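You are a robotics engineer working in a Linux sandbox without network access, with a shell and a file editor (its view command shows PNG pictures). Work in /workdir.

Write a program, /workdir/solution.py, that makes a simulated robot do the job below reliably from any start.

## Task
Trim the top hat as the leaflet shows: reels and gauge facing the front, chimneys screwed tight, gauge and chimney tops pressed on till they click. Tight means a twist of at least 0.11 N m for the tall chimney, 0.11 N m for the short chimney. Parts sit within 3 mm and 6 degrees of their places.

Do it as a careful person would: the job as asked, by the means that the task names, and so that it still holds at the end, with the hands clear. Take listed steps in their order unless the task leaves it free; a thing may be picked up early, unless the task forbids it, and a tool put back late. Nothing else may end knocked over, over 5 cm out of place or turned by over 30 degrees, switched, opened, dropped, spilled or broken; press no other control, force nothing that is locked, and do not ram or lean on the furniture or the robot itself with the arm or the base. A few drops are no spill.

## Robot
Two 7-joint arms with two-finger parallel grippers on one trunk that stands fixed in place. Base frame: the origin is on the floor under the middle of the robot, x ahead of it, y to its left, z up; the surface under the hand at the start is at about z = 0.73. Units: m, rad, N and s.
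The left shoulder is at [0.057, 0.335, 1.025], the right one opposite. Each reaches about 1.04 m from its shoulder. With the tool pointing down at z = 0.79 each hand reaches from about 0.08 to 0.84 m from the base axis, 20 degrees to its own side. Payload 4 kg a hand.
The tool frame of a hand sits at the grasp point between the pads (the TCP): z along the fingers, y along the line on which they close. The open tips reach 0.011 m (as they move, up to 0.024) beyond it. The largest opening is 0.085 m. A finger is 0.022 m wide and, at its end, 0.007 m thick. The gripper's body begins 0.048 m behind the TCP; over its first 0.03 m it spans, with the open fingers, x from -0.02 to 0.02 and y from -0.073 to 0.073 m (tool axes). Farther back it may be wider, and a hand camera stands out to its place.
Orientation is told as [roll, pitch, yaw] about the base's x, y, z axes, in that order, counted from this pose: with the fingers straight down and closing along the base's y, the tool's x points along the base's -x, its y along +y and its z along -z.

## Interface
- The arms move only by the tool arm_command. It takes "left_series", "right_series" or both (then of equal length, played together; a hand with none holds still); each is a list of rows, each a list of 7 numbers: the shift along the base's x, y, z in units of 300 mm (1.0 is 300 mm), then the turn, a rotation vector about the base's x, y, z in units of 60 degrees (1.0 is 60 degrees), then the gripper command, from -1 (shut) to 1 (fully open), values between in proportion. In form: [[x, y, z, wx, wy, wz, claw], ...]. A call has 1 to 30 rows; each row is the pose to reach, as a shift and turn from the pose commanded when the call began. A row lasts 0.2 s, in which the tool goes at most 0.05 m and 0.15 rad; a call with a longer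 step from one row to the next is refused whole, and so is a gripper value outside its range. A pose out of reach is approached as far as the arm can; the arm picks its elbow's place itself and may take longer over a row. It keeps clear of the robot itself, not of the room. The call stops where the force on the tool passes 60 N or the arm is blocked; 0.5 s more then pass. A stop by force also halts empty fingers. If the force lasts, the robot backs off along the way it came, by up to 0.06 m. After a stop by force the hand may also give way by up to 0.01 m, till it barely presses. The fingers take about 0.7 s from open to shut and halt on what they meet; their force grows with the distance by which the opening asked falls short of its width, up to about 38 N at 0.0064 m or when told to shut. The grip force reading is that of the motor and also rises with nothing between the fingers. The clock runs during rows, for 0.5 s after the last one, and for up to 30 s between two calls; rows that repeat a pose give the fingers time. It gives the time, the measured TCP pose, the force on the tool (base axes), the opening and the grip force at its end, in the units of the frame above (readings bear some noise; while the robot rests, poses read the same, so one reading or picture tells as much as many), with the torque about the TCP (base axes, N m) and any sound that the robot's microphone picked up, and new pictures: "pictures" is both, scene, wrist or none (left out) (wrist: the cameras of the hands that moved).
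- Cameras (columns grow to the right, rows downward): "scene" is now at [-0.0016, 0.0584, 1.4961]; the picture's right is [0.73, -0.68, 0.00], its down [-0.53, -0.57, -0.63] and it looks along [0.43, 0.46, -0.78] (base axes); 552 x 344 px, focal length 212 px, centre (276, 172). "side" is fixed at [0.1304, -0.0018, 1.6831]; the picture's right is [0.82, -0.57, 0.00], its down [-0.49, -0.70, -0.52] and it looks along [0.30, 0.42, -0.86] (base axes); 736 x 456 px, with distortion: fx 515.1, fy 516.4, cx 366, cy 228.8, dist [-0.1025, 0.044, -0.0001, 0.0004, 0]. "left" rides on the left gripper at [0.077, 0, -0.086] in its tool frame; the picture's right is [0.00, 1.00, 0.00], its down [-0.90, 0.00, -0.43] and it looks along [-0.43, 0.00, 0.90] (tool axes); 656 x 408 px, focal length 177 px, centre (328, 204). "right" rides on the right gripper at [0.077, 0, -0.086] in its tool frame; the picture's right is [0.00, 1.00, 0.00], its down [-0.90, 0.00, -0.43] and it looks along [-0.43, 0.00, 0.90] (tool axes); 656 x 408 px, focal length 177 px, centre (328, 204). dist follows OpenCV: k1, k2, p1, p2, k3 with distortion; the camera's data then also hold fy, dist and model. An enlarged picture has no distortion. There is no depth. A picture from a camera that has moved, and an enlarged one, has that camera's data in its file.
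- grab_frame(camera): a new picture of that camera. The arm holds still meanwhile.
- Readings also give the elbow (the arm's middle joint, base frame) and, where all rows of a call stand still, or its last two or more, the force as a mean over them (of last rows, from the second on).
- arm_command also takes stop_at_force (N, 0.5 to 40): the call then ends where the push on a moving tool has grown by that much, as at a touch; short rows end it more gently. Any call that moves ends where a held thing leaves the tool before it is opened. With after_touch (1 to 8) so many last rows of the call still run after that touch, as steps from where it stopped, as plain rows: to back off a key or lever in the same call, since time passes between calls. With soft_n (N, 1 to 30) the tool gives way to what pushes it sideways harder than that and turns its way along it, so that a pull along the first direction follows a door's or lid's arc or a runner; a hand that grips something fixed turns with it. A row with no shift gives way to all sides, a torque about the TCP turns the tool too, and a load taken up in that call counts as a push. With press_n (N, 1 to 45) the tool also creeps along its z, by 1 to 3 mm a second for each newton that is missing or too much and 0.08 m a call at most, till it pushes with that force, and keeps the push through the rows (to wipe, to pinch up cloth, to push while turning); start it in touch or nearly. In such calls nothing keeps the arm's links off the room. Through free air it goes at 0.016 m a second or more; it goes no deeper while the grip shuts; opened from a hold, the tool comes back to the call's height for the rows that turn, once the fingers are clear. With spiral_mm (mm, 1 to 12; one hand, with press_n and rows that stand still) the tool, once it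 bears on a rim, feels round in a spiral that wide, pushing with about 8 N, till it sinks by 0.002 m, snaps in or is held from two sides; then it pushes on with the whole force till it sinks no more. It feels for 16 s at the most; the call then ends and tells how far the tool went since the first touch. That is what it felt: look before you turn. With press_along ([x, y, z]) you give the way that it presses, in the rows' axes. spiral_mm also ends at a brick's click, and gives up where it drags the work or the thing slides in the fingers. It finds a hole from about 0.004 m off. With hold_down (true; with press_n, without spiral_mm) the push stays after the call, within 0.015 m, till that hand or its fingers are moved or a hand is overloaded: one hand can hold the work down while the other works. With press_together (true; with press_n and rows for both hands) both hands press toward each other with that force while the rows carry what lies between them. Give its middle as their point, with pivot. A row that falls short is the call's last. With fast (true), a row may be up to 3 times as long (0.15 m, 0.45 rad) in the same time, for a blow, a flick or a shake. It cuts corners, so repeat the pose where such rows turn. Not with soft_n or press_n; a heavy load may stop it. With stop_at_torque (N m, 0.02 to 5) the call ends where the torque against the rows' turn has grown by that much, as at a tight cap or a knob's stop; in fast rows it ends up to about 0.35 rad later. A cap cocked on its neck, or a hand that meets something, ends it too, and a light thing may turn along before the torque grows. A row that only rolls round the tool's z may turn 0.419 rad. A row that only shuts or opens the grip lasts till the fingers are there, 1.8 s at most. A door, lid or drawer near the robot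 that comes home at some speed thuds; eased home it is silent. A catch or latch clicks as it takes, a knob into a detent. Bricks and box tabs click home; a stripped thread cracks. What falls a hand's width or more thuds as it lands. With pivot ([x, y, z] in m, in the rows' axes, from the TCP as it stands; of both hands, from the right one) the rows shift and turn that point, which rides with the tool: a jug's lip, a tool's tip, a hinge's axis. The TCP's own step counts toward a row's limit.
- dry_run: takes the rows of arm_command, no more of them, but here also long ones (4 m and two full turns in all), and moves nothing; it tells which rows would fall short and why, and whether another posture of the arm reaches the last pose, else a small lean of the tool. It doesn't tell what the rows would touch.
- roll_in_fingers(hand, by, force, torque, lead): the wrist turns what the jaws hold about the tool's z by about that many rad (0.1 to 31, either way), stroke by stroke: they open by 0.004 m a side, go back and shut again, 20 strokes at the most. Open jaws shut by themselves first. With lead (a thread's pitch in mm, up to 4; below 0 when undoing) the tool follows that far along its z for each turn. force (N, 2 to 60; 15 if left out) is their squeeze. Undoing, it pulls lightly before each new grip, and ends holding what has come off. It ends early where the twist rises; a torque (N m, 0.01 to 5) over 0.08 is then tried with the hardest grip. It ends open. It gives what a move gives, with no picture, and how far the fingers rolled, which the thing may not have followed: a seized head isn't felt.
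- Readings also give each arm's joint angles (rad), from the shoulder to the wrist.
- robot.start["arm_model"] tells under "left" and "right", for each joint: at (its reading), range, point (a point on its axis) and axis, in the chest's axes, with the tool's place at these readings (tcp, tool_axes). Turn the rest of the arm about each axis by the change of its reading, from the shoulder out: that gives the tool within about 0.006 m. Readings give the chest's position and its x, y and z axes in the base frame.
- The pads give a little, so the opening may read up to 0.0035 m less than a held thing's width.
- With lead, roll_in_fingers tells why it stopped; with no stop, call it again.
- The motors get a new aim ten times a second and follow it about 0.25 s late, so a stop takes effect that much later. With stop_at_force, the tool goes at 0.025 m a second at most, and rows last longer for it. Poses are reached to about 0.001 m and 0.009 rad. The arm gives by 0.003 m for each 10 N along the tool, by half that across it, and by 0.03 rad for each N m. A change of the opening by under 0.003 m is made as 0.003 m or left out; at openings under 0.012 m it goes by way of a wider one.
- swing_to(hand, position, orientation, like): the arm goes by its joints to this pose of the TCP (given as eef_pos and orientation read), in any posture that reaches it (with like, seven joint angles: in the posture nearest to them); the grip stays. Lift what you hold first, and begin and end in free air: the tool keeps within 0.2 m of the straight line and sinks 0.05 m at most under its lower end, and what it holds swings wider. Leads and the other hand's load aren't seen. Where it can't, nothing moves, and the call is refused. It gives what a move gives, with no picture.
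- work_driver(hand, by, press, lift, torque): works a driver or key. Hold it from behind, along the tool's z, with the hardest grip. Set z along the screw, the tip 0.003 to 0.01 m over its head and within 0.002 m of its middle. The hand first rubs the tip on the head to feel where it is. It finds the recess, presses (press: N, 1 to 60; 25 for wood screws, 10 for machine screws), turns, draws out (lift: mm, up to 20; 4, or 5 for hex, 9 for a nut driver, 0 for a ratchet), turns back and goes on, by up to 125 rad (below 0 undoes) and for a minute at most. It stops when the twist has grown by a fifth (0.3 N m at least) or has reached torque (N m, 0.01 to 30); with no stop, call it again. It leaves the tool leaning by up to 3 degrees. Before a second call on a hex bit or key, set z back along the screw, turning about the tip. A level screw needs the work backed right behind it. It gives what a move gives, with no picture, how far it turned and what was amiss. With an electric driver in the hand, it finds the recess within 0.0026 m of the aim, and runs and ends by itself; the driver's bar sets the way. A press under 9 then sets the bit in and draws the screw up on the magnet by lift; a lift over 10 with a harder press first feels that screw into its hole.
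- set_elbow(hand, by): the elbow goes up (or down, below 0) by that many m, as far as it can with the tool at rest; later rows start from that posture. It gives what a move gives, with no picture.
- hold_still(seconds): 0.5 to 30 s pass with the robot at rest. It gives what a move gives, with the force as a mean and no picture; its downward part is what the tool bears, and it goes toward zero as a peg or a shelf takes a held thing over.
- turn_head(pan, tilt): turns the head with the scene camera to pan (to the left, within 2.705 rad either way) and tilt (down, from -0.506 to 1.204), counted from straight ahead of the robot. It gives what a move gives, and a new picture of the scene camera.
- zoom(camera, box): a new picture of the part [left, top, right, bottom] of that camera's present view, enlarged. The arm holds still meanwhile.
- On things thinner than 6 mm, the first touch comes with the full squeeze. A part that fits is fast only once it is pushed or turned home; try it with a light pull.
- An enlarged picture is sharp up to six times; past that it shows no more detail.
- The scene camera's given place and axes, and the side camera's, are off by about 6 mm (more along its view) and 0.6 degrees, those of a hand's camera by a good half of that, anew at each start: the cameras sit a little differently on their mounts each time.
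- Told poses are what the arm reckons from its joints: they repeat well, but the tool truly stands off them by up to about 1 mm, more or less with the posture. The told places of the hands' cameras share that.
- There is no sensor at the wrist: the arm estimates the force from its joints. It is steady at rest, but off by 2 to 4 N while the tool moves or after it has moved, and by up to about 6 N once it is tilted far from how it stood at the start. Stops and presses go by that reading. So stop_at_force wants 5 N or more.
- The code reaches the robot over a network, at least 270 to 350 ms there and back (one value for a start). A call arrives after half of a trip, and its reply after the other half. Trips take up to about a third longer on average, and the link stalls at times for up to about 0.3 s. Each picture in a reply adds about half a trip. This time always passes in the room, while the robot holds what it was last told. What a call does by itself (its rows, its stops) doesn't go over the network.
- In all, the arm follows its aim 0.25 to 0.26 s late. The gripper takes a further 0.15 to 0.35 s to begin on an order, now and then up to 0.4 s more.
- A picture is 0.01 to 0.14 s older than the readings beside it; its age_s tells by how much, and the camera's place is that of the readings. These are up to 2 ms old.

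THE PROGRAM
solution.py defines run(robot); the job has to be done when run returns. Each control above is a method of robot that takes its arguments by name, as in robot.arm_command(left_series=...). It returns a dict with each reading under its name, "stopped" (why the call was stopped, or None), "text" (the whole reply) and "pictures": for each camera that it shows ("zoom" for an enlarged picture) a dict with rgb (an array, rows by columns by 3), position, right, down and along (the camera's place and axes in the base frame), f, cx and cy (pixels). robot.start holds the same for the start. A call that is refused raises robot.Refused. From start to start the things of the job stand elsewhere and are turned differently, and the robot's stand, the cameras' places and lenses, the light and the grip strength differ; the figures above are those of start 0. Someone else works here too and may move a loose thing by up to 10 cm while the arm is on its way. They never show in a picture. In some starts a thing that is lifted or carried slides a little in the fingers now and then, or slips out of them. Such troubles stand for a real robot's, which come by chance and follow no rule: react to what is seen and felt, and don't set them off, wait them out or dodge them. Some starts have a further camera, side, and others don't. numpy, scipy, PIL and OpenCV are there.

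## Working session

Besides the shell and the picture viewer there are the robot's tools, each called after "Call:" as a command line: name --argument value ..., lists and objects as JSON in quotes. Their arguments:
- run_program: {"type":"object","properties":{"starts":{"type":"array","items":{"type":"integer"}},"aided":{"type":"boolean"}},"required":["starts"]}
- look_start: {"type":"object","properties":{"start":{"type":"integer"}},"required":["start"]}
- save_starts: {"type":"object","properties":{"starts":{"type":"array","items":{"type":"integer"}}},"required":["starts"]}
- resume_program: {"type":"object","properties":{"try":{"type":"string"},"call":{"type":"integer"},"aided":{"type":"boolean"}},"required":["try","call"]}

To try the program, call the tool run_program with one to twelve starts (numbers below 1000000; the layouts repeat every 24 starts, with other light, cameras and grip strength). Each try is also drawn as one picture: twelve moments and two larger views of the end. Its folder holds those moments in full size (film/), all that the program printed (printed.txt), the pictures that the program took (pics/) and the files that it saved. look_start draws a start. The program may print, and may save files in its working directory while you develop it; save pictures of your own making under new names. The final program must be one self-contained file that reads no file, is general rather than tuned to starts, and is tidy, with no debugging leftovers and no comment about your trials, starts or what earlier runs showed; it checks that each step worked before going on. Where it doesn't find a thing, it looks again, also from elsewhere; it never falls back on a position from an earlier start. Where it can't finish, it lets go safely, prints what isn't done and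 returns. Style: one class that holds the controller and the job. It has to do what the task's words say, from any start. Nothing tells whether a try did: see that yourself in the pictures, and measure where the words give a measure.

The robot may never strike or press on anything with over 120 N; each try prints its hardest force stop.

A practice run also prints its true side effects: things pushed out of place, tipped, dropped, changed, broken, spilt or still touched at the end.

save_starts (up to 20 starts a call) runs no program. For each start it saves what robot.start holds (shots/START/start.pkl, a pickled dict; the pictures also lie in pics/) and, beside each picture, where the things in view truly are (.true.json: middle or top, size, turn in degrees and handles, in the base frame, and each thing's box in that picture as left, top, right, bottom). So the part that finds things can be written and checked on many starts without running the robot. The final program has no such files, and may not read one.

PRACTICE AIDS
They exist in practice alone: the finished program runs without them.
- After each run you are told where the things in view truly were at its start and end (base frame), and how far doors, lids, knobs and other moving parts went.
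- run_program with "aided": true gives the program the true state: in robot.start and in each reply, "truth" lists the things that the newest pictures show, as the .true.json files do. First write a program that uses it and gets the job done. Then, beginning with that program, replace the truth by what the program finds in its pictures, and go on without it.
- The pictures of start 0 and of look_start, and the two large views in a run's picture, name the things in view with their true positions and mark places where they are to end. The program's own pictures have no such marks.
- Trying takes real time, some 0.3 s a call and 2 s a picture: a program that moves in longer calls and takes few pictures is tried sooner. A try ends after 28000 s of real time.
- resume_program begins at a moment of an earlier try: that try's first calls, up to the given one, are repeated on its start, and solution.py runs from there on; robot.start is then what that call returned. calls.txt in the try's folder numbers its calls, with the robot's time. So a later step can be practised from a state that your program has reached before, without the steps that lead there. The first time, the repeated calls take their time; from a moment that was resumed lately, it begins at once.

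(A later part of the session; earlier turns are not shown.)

```bash
cd /workdir; sed -n 1,480p src/s7*.py
```

```text
# ---------------------------------------------------------------- the controller and the job

GAP = 5 * MM
PITCH, THREAD, TWIST, NIP = 1.25 * MM, 3.85 * MM, 0.15, 30 * DEG
FEELING = [np.zeros(3)] * 2 + [1.6 * MM * polar(1, angle)[:3, 0] for angle in (0, 180, 60, 240, 120, 300)]
ASIDE = [np.zeros(3)] + [polar(radius, angle)[:3, 3] for radius in (25, 50, 80) for angle in range(0, 360, 45)]
DOUBTFUL, SEEN, LIKELY, SURE = 0.33, 0.36, 0.47, 0.57


class Trouble(Exception):
    """A step didn't work out."""


class HatTrimmer:
    def __init__(self, robot):
        self.robot, self.reply = robot, robot.start
        self.lens = {hand: robot.start["pictures"][hand] for hand in SHOULDERS}
        self.mount = {hand: inverse(self.tool(hand)) @ camera_pose(self.lens[hand]) for hand in SHOULDERS}
        self.opening = {hand: self.width(hand) for hand in SHOULDERS}
        self.things, self.on_hat, self.done, self.calibrated, self.balked = {}, ["hat"], [], [], []
        self.hand, self.held, self.last_seen, self.home = None, None, {}, None
        self.tight, self.mistakes, self.examined, self.snapped = [], [], [], False

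    # ------------------------------------------------------------ moving

    def call(self, name, **arguments):
        try:
            reply = getattr(self.robot, name)(**arguments)
        except self.robot.Refused as refusal:
            raise Trouble(f"the robot refused {name}: {refusal}") from None
        if "left_eef_pos" in reply:
            self.reply = reply
        self.snapped |= any(word in str(reply.get("heard")) for word in ("snap", "click"))
        return reply

    def tool(self, hand=None):
        hand = hand or self.hand
        pose = shift(self.reply[hand + "_eef_pos"])
        pose[:3, :3] = Rotation.from_euler("xyz", self.reply[hand + "_orientation"]).as_matrix()
        return pose @ FINGERS_DOWN

    def width(self, hand=None):
        return self.reply[(hand or self.hand) + "_gripper_width"]

    def spin(self):
        joint = self.reply[self.hand + "_joint angles"][6] * SIDES[self.hand]
        return joint + wrap(arm_state(self.hand, self.tool())[2] - joint)

    def swivel(self):
        """How far the elbow is swung outward from its highest place."""
        _, middle, up, aside = elbow_circle(self.hand, self.tool())
        elbow = self.reply[self.hand + "_elbow"] - SHOULDERS[self.hand] - middle
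        return np.arctan2(elbow @ aside, elbow @ up)

    def mind_elbow(self, roll=0.0):
        """Keeps the elbow swung out, which keeps the wrist bent; rolling the hand will drag it along."""
        drift, swivel = 0.25 * roll * SIDES[self.hand], self.swivel()
        up = elbow_circle(self.hand, self.tool())[2]
        if swivel > 0 and up[2] > 0.1 and not 18 * DEG < swivel + drift < 85 * DEG:
            wanted = np.clip(SWIVEL - 0.6 * drift, 20 * DEG, 85 * DEG)
            self.call("set_elbow", hand=self.hand, by=round(up[2] * (np.cos(wanted) - np.cos(swivel)), 4))

    def play(self, poses, **options):
        """Runs the tool through poses 0.2 s apart; tells whether it got to the last one."""
        claw = float(np.clip(self.opening[self.hand] / 0.0425 - 1, -1, 1))
        for first in range(0, len(poses), 30):
            steps = [difference(self.tool(), pose) for pose in poses[first:first + 30]]
            rows = [[*(move / 0.3), *(spin / 60 / DEG), claw] for move, spin in steps]
            reply = self.call("arm_command", **{self.hand + "_series": np.round(rows, 6).tolist()}, **options)
            if self.held and self.width() < max(self.held.width - 6 * MM, 0.3 * self.held.width):
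                self.lose_hold()
            if reply["stopped"] or "out of reach" in reply["text"]:
                return False
        return True

    def move(self, goal, speed=0.15, **options):
        return self.play(paced([self.tool(), goal], speed, 0.6), **options)

    def grip(self, opening):
        self.opening[self.hand] = opening
        self.play([self.tool()])
        return self.width()

    def lose_hold(self):
        name, self.held = self.held.name, None
        self.forget(name, self.tool()[:3, 3])
        raise Trouble(f"the {name} slipped out of the fingers")

    def body(self):
        """Points on the hand and on what it holds, in the tool's frame."""
        if self.held:
            load = apply(self.held.pose, self.things[self.held.name].shape.points)
            return np.concatenate([hand_points(round(self.held.width / MM), 8 * MM), load])
        return hand_points(round(max(self.opening[self.hand], self.width()) / MM), 8 * MM)

    def slack(self, path, points, solids):
        """By how much a path keeps the room it should; it may be tighter near its ends."""
        ends = [clearance(apply(pose, points), solids) for pose in (path[0], path[-1])]
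        along = np.cumsum([0] + [np.linalg.norm(a[:3, 3] - b[:3, 3]) for a, b in zip(path, path[1:])])
        wanted = np.minimum(*(end - 0.3 * abs(end) + 0.08 * way for end, way in zip(ends, (along, along[-1] - along))))
        return min(clearance(apply(pose, points), solids, 0.012) - min(want, 0.012) for pose, want in zip(path, wanted))

    def climb(self, pose, level, shifts, points, solids):
        """The pose lifted to a level, and drawn aside by one of the shifts if there is something over it."""
        if level <= pose[2, 3]:
            return pose
        tops = [within_reach(self.hand, shift(way + (level - pose[2, 3]) * Z) @ pose) for way in shifts]
        if len(tops) == 1:
            return tops[0]
        return first_clear(tops, lambda top: min(self.slack(line(pose, top), points, solids),
                                                 clearance(apply(top, points), solids) - 0.012))[0]

    def travel(self, goal, *barriers):
        """Goes to a pose by the lowest path that is clear of everything known."""
        start, points, solids = self.tool(), self.body(), [*self.solids(self.held and self.held.name), *barriers]
        lowest = BOARD_TOP + 0.05 + max(pose[2, 3] - apply(pose, points)[:, 2].min() for pose in (start, goal))
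        lowest *= np.linalg.norm((goal - start)[:2, 3]) > 0.06
        levels = [lowest, *max(start[2, 3], goal[2, 3], lowest) + np.array([0, 20, 45, 75, 110, 150, 200, 260]) * MM]

        def paths():
            for shifts, level in itertools.product((ASIDE[:1], ASIDE), levels):
                a, b = (self.climb(pose, level, shifts, points, solids) for pose in (start, goal))
                yield line(start, a)[:-1] + arc(self.hand, a, b, self.spin()) + line(b, goal)[1:]

        path, slack = first_clear(paths(), lambda path: self.slack(path, points, solids))
        if slack < -8 * MM:
            raise Trouble("no clear way for the hand")
        self.mind_elbow(arm_state(self.hand, goal)[2] - self.spin())
        arrived = self.play(paced(path, 0.2, 0.66))
        self.mind_elbow()
        if not arrived and not (self.near(goal, 0.04, 0.5) and self.move(goal)):
            self.balked.append(goal)
            raise Trouble("the arm didn't get to its goal")

    def near(self, pose, length, angle):
        move, spin = difference(self.tool(), pose)
        return np.linalg.norm(move) < length and np.linalg.norm(spin) < angle

    def well_posed(self):
        return self.swivel() > 10 * DEG and self.reply[self.hand + "_joint angles"][1] > 0.1

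    def park(self):
        """Takes the hand aside, in the posture from which all of the table is in reach."""
        spot = shift(SHOULDERS[self.hand] * (1, 1.5, 1) + (0.25, 0, 0.08)) @ FINGERS_DOWN
        pose = with_spin(self.hand, spot, np.clip(self.spin(), -1.5, 1.5))
        if not self.near(pose, 0.02, 0.2) and (self.well_posed() or self.tool()[2, 3] < 1.0):
            self.travel(pose)
        if not self.well_posed():
            angles = Rotation.from_matrix((with_spin(self.hand, spot, 0.0) @ FINGERS_DOWN)[:3, :3]).as_euler("xyz")
            self.call("swing_to", hand=self.hand, position=spot[:3, 3].tolist(), orientation=angles.tolist(), like=PARKED)

    def use(self, hand):
        """Makes a hand the working one, with the other out of its way."""
        if hand != self.hand:
            self.hand = next(other for other in SHOULDERS if other != hand)
            self.park()
            self.hand = hand
        if not self.well_posed():
            self.park()

    # ------------------------------------------------------------ what is where

    def note(self, name, kind, pose, entry=0.0):
        self.things[name] = Record(shape=kind, pose=pose, entry=entry)

    def forget(self, name, point):
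        del self.things[name]
        self.last_seen[name] = point

    def solids(self, *without):
        if "board" not in self.things:
            return [box((-2000, 2000), (-2000, 2000), (0, 1000))]
        return [solid for name, thing in self.things.items() if name not in without
                for solid in placed(thing.shape.solids, thing.pose)]

    def update(self, name, pose):
        """Takes a new pose for a thing; all that is on the hat moves as one."""
        step = pose @ inverse(self.things[name].pose)
        for other in self.on_hat if name in self.on_hat else [name]:
            self.things[other].pose = step @ self.things[other].pose

    def where(self, place):
        return self.things[place.carrier].pose @ place.pose

    def nearest_hand(self, point):
        return min(self.calibrated or SHOULDERS,
                   key=lambda hand: np.linalg.norm(SHOULDERS[hand] - point) - 0.12 * (hand == self.hand))

    # ------------------------------------------------------------ looking

    def picture(self, points, margin):
        """An enlarged picture by the working hand's camera that takes in the points."""
        lens, mount = self.lens[self.hand], self.mount[self.hand]
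        q = apply(inverse(self.tool() @ mount), np.reshape(points, (-1, 3)))
        depth = np.maximum(q[:, 2:], 0.05)
        size = np.array(lens["rgb"].shape[1::-1])
        low, high = (np.clip((lens["cx"], lens["cy"]) + lens["f"] * (q[:, :2] + side * margin) / depth, 0, size)
                     for side in (-1, 1))
        low, high = low.min(0), high.max(0)
        half = size / 2 * np.clip(np.max((high - low) / size), 0.22, 0.9)
        middle = np.clip((low + high) / 2, half, size - half)
        reply = self.call("zoom", camera=self.hand, box=np.round([*(middle - half), *(middle + half)], 1).tolist())
        screens = placed(hand_solids(round(self.width() / MM)), self.tool())
        return make_view(reply["pictures"]["zoom"], self.tool() @ mount, screens)

    def view_from(self, eye, spots, radius=0.05):
        """Brings the camera as near to `eye` as the arm allows, with the spots and what is round them in view."""
        poses, points, solids = ATTITUDES.copy(), self.body(), [*self.solids(), HEADROOM]
        marks = np.concatenate([spot + grid(radius, radius) for spot in np.reshape(spots, (-1, 3))])
        for _ in range(14):
            poses[:, :3, 3] = eye - poses[:, :3, :3] @ CAMERA[:3, 3]
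            rays = unit(marks - eye) @ (poses @ CAMERA)[:, :3, :3]
            across, down = (np.arctan2(rays[..., k], rays[..., 2]) / DEG for k in (0, 1))
            outside = np.maximum(np.maximum(abs(across) - 50, abs(down + 17) - 25), 0)
            cost = (strain(self.hand, poses) + np.minimum(outside, 20).mean(1) / 2
                    + 0.3 * abs(arm_state(self.hand, poses)[2] - self.spin()))
            for k in np.argsort(cost)[:12]:
                if cost[k] < 7 and clearance(apply(poses[k], points), solids, 0.03) >= 0.025:
                    return self.travel(poses[k].copy(), HEADROOM)
            level = (eye - SHOULDERS[self.hand]) * (1, 1, 0)
            eye = eye + unit(level) * np.clip(0.45 - np.linalg.norm(level), -0.03, 0.03) + 0.01 * Z
        raise Trouble("no place to look from")

    def find_hat(self):
        """Picks out likely hats in wide pictures and lets a hand's camera confirm one."""
        pictures = list(self.robot.start["pictures"].items())
        pictures = [picture for name, picture in pictures if name != "side"]
        for pan in (None, 0.0, 0.7, -0.7):
            if pan is not None:
                pictures = list(self.call("turn_head", pan=pan, tilt=0.9)["pictures"].values())
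            for pose in likely_hats([make_view(picture, camera_pose(picture)) for picture in pictures]):
                top = apply(pose, 0.09 * Z)
                self.use(self.nearest_hand(top))
                self.view_from(top + 0.12 * toward_arm(self.hand, top) + 0.3 * Z, top, 0.13)
                views = [self.picture(top, 0.13)]
                pose, _ = track(views, HAT.solids[:3], [pose], 0.04, 3 * MM, LYING_FLAT)
                poses = [pose @ at(0, 0, 0, yaw) for yaw in range(0, 360, 3)]
                pose, studs = track(views, HAT.solids[3:], poses, 3 * MM, MM, LYING_FLAT)
                pose, share = fit_pose(views, HAT.solids, pose, LYING_FLAT)
                if min(share, studs) > SEEN:
                    self.note("hat", HAT, pose)
                    self.note("board", BOARD, pose)
                    return
        raise Trouble("the hat is nowhere to be seen")

    def calibrate(self):
        """Finds how the hand's camera truly sits, from the crown seen with the wrist turned three ways."""
        hat, views, tools = self.things["hat"].pose, [], []
        top = apply(hat, 0.09 * Z)
        azimuth = np.arctan2(*toward_arm(self.hand, top)[1::-1])
        for spin in np.array([-2.0, 0.0, 2.0]) * (1 if self.spin() < 0 else -1):
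            poses = [with_spin(self.hand, backed(shift(top) @ leaning(lean * DEG, azimuth, 0), 0.09), spin)
                     for lean in range(0, 50, 5)]
            poses = [pose for pose in poses if arm_state(self.hand, pose)[0] < 0.7
                     and clearance(apply(pose, self.body()), self.solids()) > 0.012]
            if poses:
                self.travel(poses[0])
                views.append(self.picture(top, 0.1))
                tools.append(self.tool())
        mount = self.mount[self.hand]
        step, share = fit_edges(views, HAT.solids, lambda x: (nudge(hat, x[:6]), [t @ nudge(mount, x[6:]) for t in tools]),
                                [*LYING_FLAT, *[4 * MM] * 3, *[0.5 * DEG] * 3], reaches=(20, 14, 9, 6, 4, 2.5, 1.5, 1.5))
        if len(views) > 1 and share > SEEN:
            self.mount[self.hand] = nudge(mount, step[6:])
            self.update("hat", nudge(hat, step[:6]))
            self.calibrated.append(self.hand)

    def find_card(self):
        """Finds the leaflet, which stands behind the hat and in the arms' way."""
        hat = self.things["hat"].pose
        poses = [hat @ at(x, y, -9, yaw) for x in range(-200, 201, 100) for y in (200, 300) for yaw in range(-18, 19, 3)]
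        for aside in (0, 0.15, -0.15):
            self.view_from(apply(hat, (aside, -0.1, 0.38)), apply(hat, (0, 0.2, 0.05)), 0.1)
            view = self.picture(apply(hat, (0, 0.25, 0.12)), 0.3)
            pose, share = track([view], CARD.solids[:1], poses, 0.055, 0.005, 2 * LYING_FLAT, self.solids("board"))
            if share > SEEN:
                return self.note("leaflet", CARD, pose)
        raise Trouble("the leaflet can't be made out")

    def look_over(self, spots, eyes, height, margin):
        """Pictures of spots on the table from over other spots."""
        views = []
        for eye in eyes:
            near = [spot for spot in spots if np.linalg.norm(spot - eye) < 0.34]
            with contextlib.suppress(Trouble):
                self.use(self.nearest_hand(np.mean(spots, 0)))
                self.view_from(eye + height * Z, near, 0.6 * margin)
                views += [self.picture(spot + 0.015 * Z, margin) for spot in near]
        return views

    def beside(self, spot):
        """Two spots from over which the nearer arm gets differing views of a spot."""
        hand = self.nearest_hand(spot)
        return [spot + 0.11 * toward_arm(hand, spot, angle) for angle in (-1.2, 1.2)]

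    def floor(self, points):
        """The height of what lies under the points."""
        floors = [("board", 0), ("hat", 0), ("hat", 2)] + [("plate", 0)] * ("plate" in self.on_hat)
        height = np.full(len(points), TABLE)
        for name, index in floors:
            solid, = placed(self.things[name].shape.solids[index:index + 1], self.things[name].pose)
            level = np.column_stack([points[:, :2], np.full(len(points), solid.middle[2])])
            height = np.where(distance(solid, level) < 0, solid.frame[2, 3] + solid.z[1], height)
        return height

    def is_free(self, kind, pose, standing):
        """Whether a part seen at that pose would be clear of all that is known, and not an old mistake."""
        middle = apply(pose, kind.mark)
        others = self.solids(*(name for name in KIT if standing and KIT[name] is kind.holder))
        return (clearance(apply(pose, kind.points), others) > -4 * MM
                and clearance(middle[None], self.solids("board", "hat")) > 5 * MM
                and not any(kind is old and np.linalg.norm(middle - point) < 0.008 for old, point in self.mistakes))

    def missing(self, kind=None):
        return [name for name in KIT if name not in self.things and (kind is None or KIT[name] is kind)]

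    def accept(self, views, sightings, least):
        """Adds missing things from the best of the sightings."""
        for share, kind, pose, standing in best_first(sightings):
            names = self.missing(kind)
            if share > least and names and self.is_free(kind, pose, standing):
                name = reel_name(views, pose, self.solids("board")) if kind is REEL else names[0]
                if name in names:
                    self.note(name, kind, pose, kind.holder.solids[0].z[1] if standing else 0.0)
                    if standing and clearance(pose[None, :3, 3], self.solids(name, "board")) > 8 * MM:
                        for holder in self.missing(kind.holder)[:1]:
                            self.note(holder, kind.holder, pose)

    def identify(self, views, spots, radius, least):
        """Adds the missing things that the pictures show round the spots; returns the doubtful sightings."""
        if not views:
            return []
        if self.missing(BAND):
            self.accept(views, band_sightings(views, spots, self.solids("board")), LIKELY)
        points = np.unique(np.round(np.concatenate([spot + grid(radius, 0.004) for spot in spots]) / 0.004), axis=0) * 0.004
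        points[:, 2] = self.floor(points)
        points = points[np.min([distance(solid, points + 0.012 * Z) for solid in self.solids("board")], 0) > 0.005]
        sightings = []
        for finder, most, ways in ((busy_spots, 24, [False]), (busy_spots, 12, [False]), (busy_spots, 10, [True]),
                                   (gleaming_spots, 4, [False, True])):
            for mark, lying in itertools.product(finder(views, points, self.solids("board"), most), ways):
                kinds = {id(KIT[name]): KIT[name] for name in self.missing()
                         if name != "band" and (name == "ball") == (finder is gleaming_spots)}
                if kinds and clearance(mark[None] + 0.012 * Z, self.solids("board", "hat")) > 0.006:
                    found = [self.settle(*sighting) for sighting in
                             part_sightings(views, kinds.values(), mark, lying, self.solids("board"))]
                    self.accept(views, [sighting for sighting in found if len(sighting[1].grasps)], SURE)
                    sightings += found
        self.accept(views, sightings, least)
        return [sighting for sighting in best_first(sightings) if sighting[0] > DOUBTFUL]

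    def settle(self, share, kind, pose, standing):
        """A sighting, with its pose set flat on what lies under it if it is nearly so."""
        flat = flat_pose(*pose[:2, 3], self.floor(pose[None, :3, 3])[0], heading(pose))
        if tilt(pose) < 2.5 * DEG and abs(flat[2, 3] - pose[2, 3]) < 4 * MM:
            pose = flat
        return share, kind, pose, standing

    def look_into(self, doubts):
        """Takes a closer look where a part may have been seen; returns the sightings that are still in doubt."""
        left, limit = [], len(self.examined) + 5
        for _, kind, pose, standing in doubts:
            spot = apply(pose, kind.mark) * (1, 1, 0) + BOARD_TOP * Z
            if (self.missing(kind) and self.is_free(kind, pose, standing) and len(self.examined) < limit
                    and all(np.linalg.norm(spot - other) > 0.03 for other in self.examined)):
                self.examined.append(spot)
                left += self.identify(self.look_over([spot], self.beside(spot), 0.24, 0.08), [spot], 0.04, LIKELY)
        return left

    def survey(self, names):
        """Looks for parts where they were last seen, then all over the table; doubtful sightings count last."""
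        def on_board(marks):
            return apply(self.things["board"].pose, np.array([(x, y, 0) for x, y in marks]) * MM)

        lost = [self.last_seen[name] * (1, 1, 0) + BOARD_TOP * Z for name in names if name in self.last_seen]
        rounds = [([spot], [spot + polar(120, angle)[:3, 3] for angle in (60, 180, 300)]) for spot in lost]
        rounds += [(on_board(spots), on_board(eyes)) for eyes, spots in SURVEY]
        rounds += [([spot], self.beside(spot)) for spot in on_board(PATCHES)]
        doubts, self.examined = [], []
        for spots, eyes in rounds:
            views, known = self.look_over(spots, eyes, 0.3, 0.14), 0
            while known < len(self.things):
                sightings, known = self.identify(views, spots, 0.15, SURE), len(self.things)
                doubts += self.look_into(sightings)
                if all(name in self.things for name in names):
                    return
        self.accept([], [sighting for sighting in doubts if len(sighting[1].grasps)], SEEN)

    def screens(self, *without):
        """All that can hide a thing from the camera, but for those named."""
        held = self.held
        load = placed(self.things[held.name].shape.solids, self.tool() @ held.pose) if held else []
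        return self.solids("board", held and held.name, *without) + load

    def locate(self, name, view, radius=0.012, swing=5 * DEG, about=None):
        """Finds a thing anew near its known pose, with all that is one with it; tells whether it is there."""
        thing, step = self.things[name], max(1.5 * MM, radius / 25)
        kind, upright = thing.shape, tilt(thing.pose) < 1 * DEG
        mates = [other for other in self.on_hat if other != name] if name in self.on_hat else []
        solids = [solid for other in mates for solid in
                  placed(self.things[other].shape.solids, inverse(thing.pose) @ self.things[other].pose)] + kind.solids
        swing = 0.0 if upright and kind.fold > 2 and not mates else swing
        poses = turned(thing.pose, apply(thing.pose, kind.mark) if about is None else about, swing, solids, step)
        spread, screens = LYING_FLAT if upright else LYING_ANYHOW, self.screens(name, *mates)
        fits = [fit_pose([view], solids, thing.pose, spread, screens), track([view], solids, poses, radius, step, spread, screens)]
        shares = [share if mates else max(share, evidence([view], kind, pose, share, screens)) for pose, share in fits]
        if max(shares) < SEEN:
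            return False
        pose = fits[int(shares[1] > shares[0] + 0.03)][0]
        self.update(name, flat_pose(*pose[:2, 3], thing.pose[2, 3], heading(pose)) if upright else pose)
        if mates:
            pose, share = fit_pose([view], kind.solids, thing.pose, LYING_FLAT / 6, self.screens(name), reaches=(2.5, 1.5, 1.5))
            if share > LIKELY:
                self.update(name, flat_pose(*pose[:2, 3], thing.pose[2, 3], heading(pose)))
        return True

    def look_at(self, name, margin=0.02):
        thing = self.things[name]
        return self.picture(apply(thing.pose, thing.shape.points), margin)

    def look_in_hand(self):
        """Sees whether the held part has moved in the fingers since the first clear look at it."""
        held, kind, mount = self.held, self.things[self.held.name].shape, self.mount[self.hand]
        points = apply(self.tool() @ held.pose, kind.points)
        if hidden(self.solids(held.name, "board"), points, (self.tool() @ mount)[:3, 3]).mean() > 0.3:
            return
        view = self.picture(points, 0.012)
        view.camera, view.screens = mount, hand_solids(round(self.width() / MM))
        if held.imprint:
            held.pose = follow(view, kind, held.imprint, held.pose, 12 * MM * Z)
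        else:
            held.imprint = imprint(view, kind, held.pose)

    # ------------------------------------------------------------ planning

    def ease(self, hand, kind, pose, entry):
        """What each grasp of a part at that pose costs the arm; infinite if it is out of reach."""
        tools = pose @ kind.grasps
        cost = strain(hand, tools) + kind.costs[:, None] + 0.4 * (hand != self.hand) + 4 * (hand not in self.calibrated)
        cost += 0.3 * (strain(hand, raised(tools, entry + 0.02)) + strain(hand, backed(tools, 0.06)))
        cost[abs(tools[..., 2, 1]) > 0.3] = np.inf
        floor = apply(pose, kind.points)[:, 2].min()
        for width in np.unique(kind.widths):
            these = kind.widths == width
            lowest = np.min(tools[these][..., 2, :3] @ hand_corners(round((width + 2 * GAP) / MM)).T, -1)
            cost[these] += np.where(lowest + tools[these][..., 2, 3] > floor + 1.5 * MM, 0, np.inf)
        for failed in self.balked:
            alike = np.einsum("...ij,ij->...", tools[..., :3, :3], failed[:3, :3]) > 2.85
            cost[alike & (np.linalg.norm(tools[..., :3, 3] - failed[:3, 3], axis=-1) < 0.1)] += 6
        return cost

    def crowding(self, kind, pose, entry, tool, width, others):
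        """What the lack of room costs a hand that comes to a part along its fingers and lifts it."""
        points = hand_points(round((width + 2 * GAP) / MM), 4 * MM)
        with_part = others + placed(kind.solids, pose)
        room = 7 * MM
        ways = [(backed(tool, length), with_part) for length in (0, 0.015, 0.035, 0.06)]
        for way, solids in ways + [(raised(tool, height), others) for height in np.arange(0.02, entry + 0.02, 0.02)]:
            room = clearance(apply(way, points), solids, room)
            if room < 1.2 * MM:
                return np.inf
        blind = hidden(others, apply(pose, [kind.mark]), (backed(tool, 0.04) @ CAMERA)[:3, 3])[0] and kind is not BAND
        return (max(4.5 * MM - room, 0) / (2.5 * MM)) ** 2 + 1.0 * blind

    def stops(self, name):
        """Places where a part may be put down to be taken anew."""
        thing, board = self.things[name], self.things["board"].pose
        kind, others = thing.shape, self.solids(name, "board")
        size = max(np.linalg.norm(apply(rest, kind.points)[:, :2], axis=1).max() for rest in kind.rests)
        spots = np.array([(x, y, 12) for x in range(-380, 381, 20) for y in range(-120, 121, 20)]) * MM
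        spots = spots[np.all(abs(spots[:, :2]) < (0.43, 0.165) - 0.7 * size, 1)]
        room = np.min([distance(solid, apply(board, spots)) for solid in others], 0) - size
        chosen = set()
        for hand, wish in itertools.product(SHOULDERS, (0.0, 1.0)):
            away = abs(np.linalg.norm((apply(board, spots) - SHOULDERS[hand])[:, :2], axis=1) - 0.48)
            way = np.linalg.norm(apply(board, spots) - thing.pose[:3, 3], axis=1)
            chosen.add(np.argmin(np.where(room > 0.01, away + wish * way - 3 * np.minimum(room, 0.05), np.inf)))
        places = [seat(kind, "board", shift(*spots[k, :2], 0) @ at(0, 0, 0, yaw) @ rest, 0)
                  for k in chosen if room[k] > 0.01 for rest in kind.rests
                  for yaw in range(0, 1 if kind.fold > 2 and tilt(rest) < DEG else 360, 15 if kind.fold == 1 else 30)]
```

```bash
cd /workdir; sed -n 480,930p src/s7*.py
```

```text
                  for yaw in range(0, 1 if kind.fold > 2 and tilt(rest) < DEG else 360, 15 if kind.fold == 1 else 30)]
        for holder, stand in self.things.items():
            if stand.shape is kind.holder and clearance(apply(stand.pose, [0.03 * Z]), self.solids(name, holder)) > 5 * MM:
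                places += [seat(kind, holder, at(0, 0, 0, yaw), stand.shape.solids[0].z[1] / MM)
                           for yaw in range(0, 360 // kind.fold, 15)]
        return places

    def route(self, name, places):
        """The first move of the cheapest way to bring a part to places[0], by way of the other places."""
        thing, hands, others = self.things[name], list(SHOULDERS), self.solids(name)
        kind = thing.shape
        nodes = [(thing.pose, thing.entry)] + [(self.where(place), place.entry) for place in places]
        cost = np.array([[self.ease(hand, kind, *node) for hand in hands] for node in nodes], np.float32)
        cost[1, [hand not in self.calibrated for hand in hands]] = cost[1, :, ~kind.lifts] = np.inf
        checked, best = np.zeros(cost.shape, bool), cost.min(-1)
        while chain := cheapest_chain(best.reshape(len(nodes), -1)):
            grips = [(node, *np.unravel_index(hold, best.shape[1:])) for start, end, hold in chain for node in (start, end)]
            grips = [(*grip, cost[grip].argmin()) for grip in grips]
            unchecked = [grip for grip in grips if not checked[grip]]
            if not unchecked:
                (_, hand, k, twin), (end, _, _, end_twin) = grips[:2]
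                return Record(hand=hands[hand], grasp=kind.grasps[k, twin], width=kind.widths[k], place=places[end - 1],
                              goal=nodes[end][0] @ kind.grasps[k, end_twin])
            for grip in unchecked:
                node, _, k, twin = grip
                extra = self.crowding(kind, *nodes[node], nodes[node][0] @ kind.grasps[k, twin], kind.widths[k], others)
                cost[node, :, k, twin] += extra
                checked[node, :, k, twin] = True
                best[node, :, k] = cost[node, :, k].min(-1)
                if extra > 0:
                    break
        return None

    def plan(self, name):
        move = self.route(name, [LEAFLET[name]]) or self.route(name, [LEAFLET[name], *self.stops(name)])
        if not move:
            raise Trouble(f"no way to bring the {name} to its place")
        return move

    # ------------------------------------------------------------ handling

    def standoff(self, kind, grasp):
        """How far back along the fingers the hand is clear of a part."""
        q = apply(inverse(grasp), kind.points)
        return np.clip(0.04 - q[np.hypot(q[:, 0], q[:, 1]) < 0.03, 2].min(), 0.035, 0.09)

    def take_hold(self, name, hand, grasp, width):
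        """Looks at a part from close by and shuts the fingers on it; False if it has been moved."""
        thing = self.things[name]
        self.use(hand)
        self.opening[hand] = width + 2 * GAP
        planned, standoff = thing.pose @ grasp, self.standoff(thing.shape, grasp)
        self.travel(within_reach(hand, backed(planned, standoff)))
        seen = self.locate(name, self.look_at(name, 0.03), 0.025, 15 * DEG) or name in self.on_hat
        middle = apply(thing.pose, thing.shape.mark)
        found_twice = np.linalg.norm(middle - self.last_seen.get(name, np.inf)) < 8 * MM
        if not seen and not found_twice:
            self.forget(name, middle)
            raise Trouble(f"the {name} isn't where it was")
        tool = thing.pose @ grasp
        move, spin = difference(planned, tool)
        if np.linalg.norm(move) > 6 * MM or np.linalg.norm(spin) > 6 * DEG:
            return False
        self.move(within_reach(hand, backed(tool, standoff - 0.008)))
        self.move(tool, 0.05, stop_at_force=12)
        if self.near(tool, 2.5 * MM, 0.05):
            felt = self.grip(0)
            if max(width - 4 * MM, 0.3 * width) < felt < width + 2.5 * MM:
                return True
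            if name not in self.on_hat:
                self.mistakes += [(thing.shape, middle)] * bool(found_twice)
                self.forget(name, middle)
        self.balked.append(tool)
        self.let_go(width, standoff)
        raise Trouble(f"the fingers didn't get hold of the {name}")

    def let_go(self, width, standoff):
        self.held = None
        self.grip(width + 2 * GAP)
        self.move(within_reach(self.hand, backed(self.tool(), standoff)), 0.1)

    def pick(self, name, move):
        if not self.take_hold(name, move.hand, move.grasp, move.width):
            return False
        thing = self.things[name]
        pose = inverse(self.tool()) @ thing.pose
        pose[1, 3] = inverse(move.grasp)[1, 3]
        self.held = Record(name=name, pose=pose, width=move.width, imprint=None)
        self.snapped = False
        self.look_in_hand()
        self.move(raised(self.tool(), thing.entry + 0.012), 0.06)
        return True

    def drag(self, name, move, pose, landmark):
        """Slides a thing over the board to a pose, and looks at the landmark to see where it has got to."""
        if not self.take_hold(name, move.hand, move.grasp, move.width):
            return
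        thing, others = self.things[name], self.solids(name, "board", *self.on_hat * (name in self.on_hat))
        grasp, rim = inverse(thing.pose) @ self.tool(), thing.shape.points
        corner = shift((pose - thing.pose)[:3, 3]) @ thing.pose
        ways = [line(thing.pose, pose), line(thing.pose, corner)[:-1] + line(corner, pose)]
        way = max(ways, key=lambda way: min(self.slack(way, rim, others), 0))
        if self.slack(way, rim, others) > -8 * MM:
            lifted = [raised(step @ grasp, (5 if name in self.on_hat else 2) * MM) for step in way]
            self.play(paced([self.tool(), *lifted, way[-1] @ grasp], 0.05, 0.3), stop_at_force=15)
            reached = self.tool() @ inverse(grasp)
            self.update(name, flat_pose(*reached[:2, 3], pose[2, 3], heading(reached)))
        self.let_go(move.width, self.standoff(thing.shape, grasp))
        self.locate(landmark, self.look_at(landmark, 0.03), 0.015, 15 * DEG)

    def goal(self, place, like):
        """The tool's pose that puts the held part at its place, turned much like the one given."""
        held, pose, others = self.held, self.where(place), self.solids(self.held.name)
        tools = pose @ place.shape.twins @ inverse(held.pose)
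        cost = strain(self.hand, tools) + [8 * np.linalg.norm(difference(like, tool)[1]) for tool in tools]
        points = hand_points(round(held.width / MM) + 4, 4 * MM)
        for k in np.argsort(cost):
            if np.isfinite(cost[k]) and clearance(apply(tools[k], points), others) > 0:
                return tools[k]
        raise Trouble(f"the {held.name} sits badly in the fingers")

    def take_aim(self, place, goal):
        """Hovers where the camera sees the place past the held part, and measures both."""
        carrier, points, others = self.things[place.carrier], self.body(), self.solids(self.held.name)
        target = self.where(place)
        reach = np.hypot(*place.shape.points[:, :2].T).max() + 0.012
        marks = skin([solid for solid in placed(carrier.shape.solids, carrier.pose) if solid.stuff], 4 * MM)
        marks = marks[(np.hypot(*(marks - target[:3, 3])[:, :2].T) < reach) & (marks[:, 2] > target[2, 3])]
        load = hand_solids(round(self.held.width / MM)) + placed(place.shape.solids, self.held.pose)
        screens = self.solids(self.held.name, place.carrier)

        def merit(pose):
            free = np.isfinite(strain(self.hand, pose)) and clearance(apply(pose, points), others) > 0.008
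            covered = hidden(placed(load, pose) + screens, marks, (pose @ CAMERA)[:3, 3]).mean() if len(marks) else 0
            return 5 * free - covered - 3 * np.linalg.norm(pose[:3, 3] - goal[:3, 3])

        self.travel(max((within_reach(self.hand, shift(way + (place.entry + height) * Z) @ goal)
                         for way in ASIDE for height in (0.02, 0.04)), key=merit))
        self.look_in_hand()
        if place.carrier != "board" and not self.locate(place.carrier, self.picture(marks, 0.05)):
            self.locate("hat", self.look_at("plate" if "plate" in self.on_hat else "hat", 0.25), 0.11, 20 * DEG)

    def put(self, place, goal):
        """Slides the held part onto its place, feeling round if it lands beside it."""
        rest = THREAD * (place.joint == "screw")
        for attempt, offset in enumerate(FEELING):
            if attempt in (0, 1, 5):
                self.take_aim(place, self.goal(place, goal))
            else:
                self.look_in_hand()
            goal = shift(offset) @ self.goal(place, goal)
            above = raised(goal, place.entry + 6 * MM)
            self.travel(above)
            for _ in range(3):
                self.move(raised(goal, rest - 1.5 * MM), 0.02, stop_at_force=7)
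                left = self.tool()[2, 3] - goal[2, 3] - rest
                if not 2 * MM < left < place.entry - rest - 3 * MM:
                    break
            if not place.entry or left < max(0.3 * place.entry, 4 * MM):
                return
            self.move(raised(above, 4 * MM), 0.06)
        raise Trouble(f"the {self.held.name} won't go onto its place")

    def press(self, name):
        """Pushes a part straight down with the shut fingertips till it is heard to snap in."""
        thing, others = self.things[name], self.solids(name)
        top = thing.shape.points[:, 2].max() * Z
        fingertip, points = ATTITUDES @ at(0, 3, -24), hand_points(0, 4 * MM)
        tools = shift(apply(thing.pose, top)) @ fingertip
        cost = np.array([strain(hand, tools) + strain(hand, raised(tools, 0.03)) + 30 * (1 + tools[:, 2, 2])
                         + 30 * tools[:, 2, 1] ** 2 + 0.5 * (hand != self.hand) for hand in self.calibrated])
        for hand, k in zip(*np.unravel_index(np.argsort(cost, None), cost.shape)):
            if np.isinf(cost[hand, k]):
                raise Trouble(f"no room to press the {name}")
            if clearance(apply(tools[k], points), others) > 6 * MM:
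                break
        self.use(self.calibrated[hand])
        self.opening[self.hand] = 0.0
        self.travel(raised(tools[k], 0.03))
        self.locate(name, self.look_at(name, 0.05), 0.006, 3 * DEG)
        tool = shift(apply(thing.pose, top)) @ fingertip[k]
        self.move(raised(tool, 6 * MM))
        for step in [7 * MM] + [2.5 * MM] * 15:
            self.move(raised(self.tool(), -step), 0.015)
            if self.snapped or self.reply[self.hand + "_wrist_force"][2] > 36:
                break
        self.move(raised(tool, 0.035), 0.05)
        if not self.snapped:
            raise Trouble(f"the {name} doesn't click")

    def seating(self, name):
        """Looks at a part's place: how the part lies there (None if it isn't to be seen), and whether that is right."""
        place = LEAFLET[name]
        view, kind, screens = self.look_at(name, 0.04), place.shape, self.screens(name)
        self.locate(place.carrier, view, 0.006, 3 * DEG)
        target = raised(self.where(place), THREAD * (place.joint == "screw"))
        seats = turned(target, target[:3, 3], 12 * DEG * (kind.fold <= 2), kind.solids, 1.5 * MM)
        perches = [raised(target, height) for height in np.arange(place.entry, 8 * MM, -4 * MM)]
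        fits = [fit_pose([view], kind.solids, target, SEATED, screens),
                track([view], kind.solids, seats, 3 * MM, 1.5 * MM, SEATED, screens),
                track([view], kind.solids, perches, 6 * MM, 1.5 * MM, LYING_ANYHOW, screens)]
        shares = [max(share, evidence([view], kind, pose, share, screens)) for pose, share in fits]
        if max(shares) < SEEN:
            return None, False
        best = np.argmax(np.subtract(shares, (0, 0.05, 0.2)))
        pose = fits[best][0]
        if best == 2 or abs(difference(target, pose)[1][2]) * (kind.fold <= 2) > 4 * DEG:
            return pose, False
        return flat_pose(*pose[:2, 3], target[2, 3], heading(pose)) if kind is BAND or kind is PLATE else target, True

    def check(self, name):
        """Makes sure that a part that was let go sits at its place; if so it now belongs to the hat."""
        thing = self.things[name]
        pose, right = self.seating(name)
        if not right:
            spot = apply(thing.pose, thing.shape.mark)
            self.view_from(spot + 0.13 * toward_arm(self.hand, spot, 0.7) + 0.17 * Z, spot)
            pose, right = self.seating(name)
        if pose is None:
            self.forget(name, thing.pose[:3, 3])
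            raise Trouble(f"the {name} isn't on the hat")
        thing.pose = pose
        if not right:
            raise Trouble(f"the {name} doesn't sit right")
        self.on_hat.append(name)

    def strokes(self, name):
        """The hand, first grasp, width and sweep of the best clockwise strokes round a chimney."""
        kind, pose, others = self.things[name].shape, self.where(LEAFLET[name]), self.solids(name)
        cost = np.array([self.ease(hand, kind, pose, 0.0) for hand in self.calibrated])
        checked = np.zeros(cost.shape[1:], bool)
        while True:
            sums = np.cumsum([np.roll(cost, k, -1) for k in range(15)], 0)
            merit = np.array([sums[count] / (count + 1) + 12 / count for count in range(3, 15)])
            if np.isinf(merit.min()):
                raise Trouble(f"no room to turn the {name}")
            count, hand, k, first = np.unravel_index(merit.argmin(), merit.shape)
            twins = (first - np.arange(count + 4)) % kind.fold
            if checked[k, twins].all():
                return self.calibrated[hand], kind.grasps[k, first], kind.widths[k], (count + 3) * 2 * np.pi / kind.fold
            for twin in twins[~checked[k, twins]]:
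                cost[:, k, twin] += self.crowding(kind, pose, 0.0, pose @ kind.grasps[k, twin], kind.widths[k], others)
                checked[k, twin] = True

    def wind(self, name, grasp, first, last, sink=0.0):
        """Swings the tool clockwise round a chimney from one angle to another, while the chimney sinks."""
        thing = self.things[name]
        path = [raised(thing.pose, -sink * share) @ turn(-Z * (first + (last - first) * share)) @ grasp
                for share in np.linspace(0, 1, int(abs(last - first) / 0.1) + 2)]
        self.play(paced(path, 0.2, 0.66))
        thing.pose = raised(thing.pose, -sink)

    def roll_tight(self, tool, sweep):
        """Rolls a chimney on till the wrist meets the twist; the more the tool leans, the shorter the rolls."""
        roll = min(0.08 / max(np.hypot(*tool[:2, 2]), 0.13), sweep)
        for _ in range(int(8 / roll)):
            self.move(tool @ turn(-Z * roll / 2))
            reply = self.call("roll_in_fingers", hand=self.hand, by=float(roll), force=20, torque=TWIST, lead=PITCH / MM)
            if "twist" in str(reply["stopped"]):
                return True
        return False

    def screw(self, name):
        """Runs a chimney nearly down in long strokes, rolls it tight and gives it a last nip."""
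        thing, lead = self.things[name], PITCH / (2 * np.pi)
        hand, grasp, width, sweep = self.strokes(name)
        if not self.take_hold(name, hand, grasp, width):
            return
        while True:
            left = (thing.pose - self.where(LEAFLET[name]))[2, 3] / lead - np.pi / 2
            angle = np.clip(left, 0, sweep)
            self.wind(name, grasp, 0, angle, lead * angle)
            self.grip(width + 2 * GAP)
            if left < sweep + 0.1:
                break
            self.wind(name, grasp, angle, 0)
            self.mind_elbow(angle / 2)
            self.grip(0)
        self.wind(name, grasp, angle, sweep / 2, lead * np.pi / 2 * (left > 0))
        if self.roll_tight(self.tool(), sweep):
            self.tight.append(name)
            self.move(thing.pose @ turn(-Z * (sweep - NIP) / 2) @ grasp)
            self.grip(0)
            self.wind(name, grasp, (sweep - NIP) / 2, (sweep + NIP) / 2, MM)
        self.let_go(width, self.standoff(thing.shape, grasp))
        thing.pose = self.where(LEAFLET[name])
        self.locate("plate", self.look_at("plate", 0.05), 0.008, 20 * DEG, thing.pose[:3, 3])
        if name not in self.tight:
            raise Trouble(f"the {name} doesn't get tight")

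    def working_pose(self):
        """The hat's pose nearest to its home at which the places that are still empty are in reach."""
        hat, loose = self.things["hat"].pose, self.solids("board", *self.on_hat)
        places = [place for name, place in LEAFLET.items() if name not in self.on_hat]
        way = unit((SHOULDERS[self.nearest_hand(hat[:3, 3])] - hat[:3, 3]) * (1, 1, 0))
        brim = skin(HAT.solids[:1], 0.01)

        def burden(length, yaw):
            pose = shift(way * length) @ self.home @ at(0, 0, 0, yaw)
            step, others = pose @ inverse(hat), self.solids(*self.on_hat)
            others += placed([solid for name in self.on_hat for solid in
                              placed(self.things[name].shape.solids, self.things[name].pose)], step)
            if length and clearance(apply(pose, brim), loose) < 5 * MM:
                return np.inf, pose
            worst = max(self.easiest(place.shape, step @ self.where(place), place.entry, others) for place in places)
            return worst + 40 * length + yaw / 12, pose

        return min(itertools.starmap(burden, itertools.product((0, 0.02, 0.04), (0, 12, 24))), key=lambda pair: pair[0])[1]

    def easiest(self, kind, pose, entry, others):
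        """The least that it costs to hold a part at a pose."""
        cost = np.min([self.ease(hand, kind, pose, entry) for hand in self.calibrated], 0)
        least = np.inf
        for k, twin in zip(*np.unravel_index(np.argsort(cost, None), cost.shape)):
            if cost[k, twin] >= least:
                break
            tool = pose @ kind.grasps[k, twin]
            least = min(least, cost[k, twin] + self.crowding(kind, pose, entry, tool, kind.widths[k], others))
        return least

    def hat_is_at(self, pose):
        move, spin = difference(self.things["hat"].pose, pose)
        return np.linalg.norm(move) < 0.012 and np.linalg.norm(spin) < 6 * DEG

    def slide_hat(self, pose, name):
        """Slides the hat to a pose by one of the parts that are fast on it."""
        if self.hat_is_at(pose):
            return
        thing, others = self.things[name], self.solids(name)
        kind, step = thing.shape, pose @ inverse(self.things["hat"].pose)
        cost = np.array([self.ease(hand, kind, thing.pose, 0) + self.ease(hand, kind, step @ thing.pose, 0)
                         for hand in self.calibrated])
        for hand, k, twin in zip(*np.unravel_index(np.argsort(cost, None), cost.shape)):
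            grasp, width = kind.grasps[k, twin], kind.widths[k]
            if np.isinf(cost[hand, k, twin]):
                raise Trouble("no way to slide the hat")
            if self.crowding(kind, thing.pose, 0, thing.pose @ grasp, width, others) < 0.5:
                break
        self.drag(name, Record(hand=self.calibrated[hand], grasp=grasp, width=width), step @ thing.pose, "plate")

    # ------------------------------------------------------------ the job

    def put_away(self):
        """Sets down whatever is still held, where there is room."""
        held = self.held
        thing = self.things[held.name]
        for place in sorted(self.stops(held.name), key=lambda place: tilt(place.pose)):
            try:
                goal = self.goal(place, self.tool())
            except Trouble:
                continue
            self.put(place, goal)
            thing.pose, thing.entry = self.where(place), place.entry
            break
        self.let_go(held.width, self.standoff(thing.shape, inverse(held.pose)))

    def bring(self, name):
        """Makes one move with a part: to its place, or to a stop on the way there."""
        if name not in self.things:
            self.survey([name])
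        if name not in self.things:
            self.mistakes = []
            raise Trouble(f"the {name} is nowhere to be seen")
        move = self.plan(name)
        if move.place.carrier == "board" and not self.things[name].shape.lifts.all():
            return self.drag(name, move, self.where(move.place), name)
        if not self.pick(name, move):
            return
        self.put(move.place, move.goal)
        thing, grasp = self.things[name], inverse(self.held.pose)
        thing.pose, thing.entry = self.where(move.place), move.place.entry
        self.let_go(move.width, self.standoff(thing.shape, grasp))
        if move.place is LEAFLET[name]:
            self.check(name)

    def persist(self, step, done, tries):
        """Repeats a step till it is done, recovering from what goes wrong unless that keeps coming back."""
        troubles = []
        for _ in range(tries):
            if done():
                return
            try:
                if self.held:
                    self.put_away()
                step()
            except Trouble as trouble:
                troubles.append(str(trouble))
                if troubles.count(str(trouble)) > 3:
                    raise
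        if not done():
            raise Trouble(troubles[-1] if troubles else "a step took too many tries")

    def get_ready(self):
        self.find_hat()
        for hand in sorted(SHOULDERS, key=lambda hand: hand != self.hand):
            if hand == self.hand or np.linalg.norm(self.things["hat"].pose[:2, 3] - SHOULDERS[hand][:2]) < 0.87:
                self.use(hand)
                self.calibrate()
            if "leaflet" not in self.things:
                self.find_card()
        self.things["board"].pose = self.things["hat"].pose
        self.survey(list(LEAFLET))

    def fit(self, name):
        """Brings a part to its place and makes it fast."""
        joint = LEAFLET[name].joint
        self.persist(lambda: self.bring(name), lambda: name in self.on_hat, 14)
        if joint == "screw":
            self.persist(lambda: self.screw(name), lambda: name in self.tight, 3)
        if joint == "click":
            self.persist(lambda: self.press(name), lambda: self.snapped, 3)
        self.done.append(name)

    def shift_hat(self, pose, handle):
        self.persist(lambda: self.slide_hat(pose, handle), lambda: self.hat_is_at(pose), 3)

    def trim(self):
        self.get_ready()
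        for name in LEAFLET:
            if name in self.done:
                continue
            self.fit(name)
            if name == "plate":
                self.home = self.things["hat"].pose
            if name == "tall chimney":
                self.shift_hat(self.working_pose(), "plate")
        self.shift_hat(self.home, "short chimney")

    def withdraw(self):
        """Sets down what is held and takes the hand clear of the hat."""
        with contextlib.suppress(Trouble):
            if self.held:
                self.put_away()
        with contextlib.suppress(Trouble):
            if self.hand:
                self.park()

    def run(self):
        try:
            self.trim()
        except Trouble as trouble:
            print(f"Stopped: {trouble}.")
        self.withdraw()
        undone = [name for name in LEAFLET if name not in self.done]
        print("Not done: " + ", ".join(undone) + "." if undone else "The hat is trimmed.")


def run(robot):
    HatTrimmer(robot).run()
```

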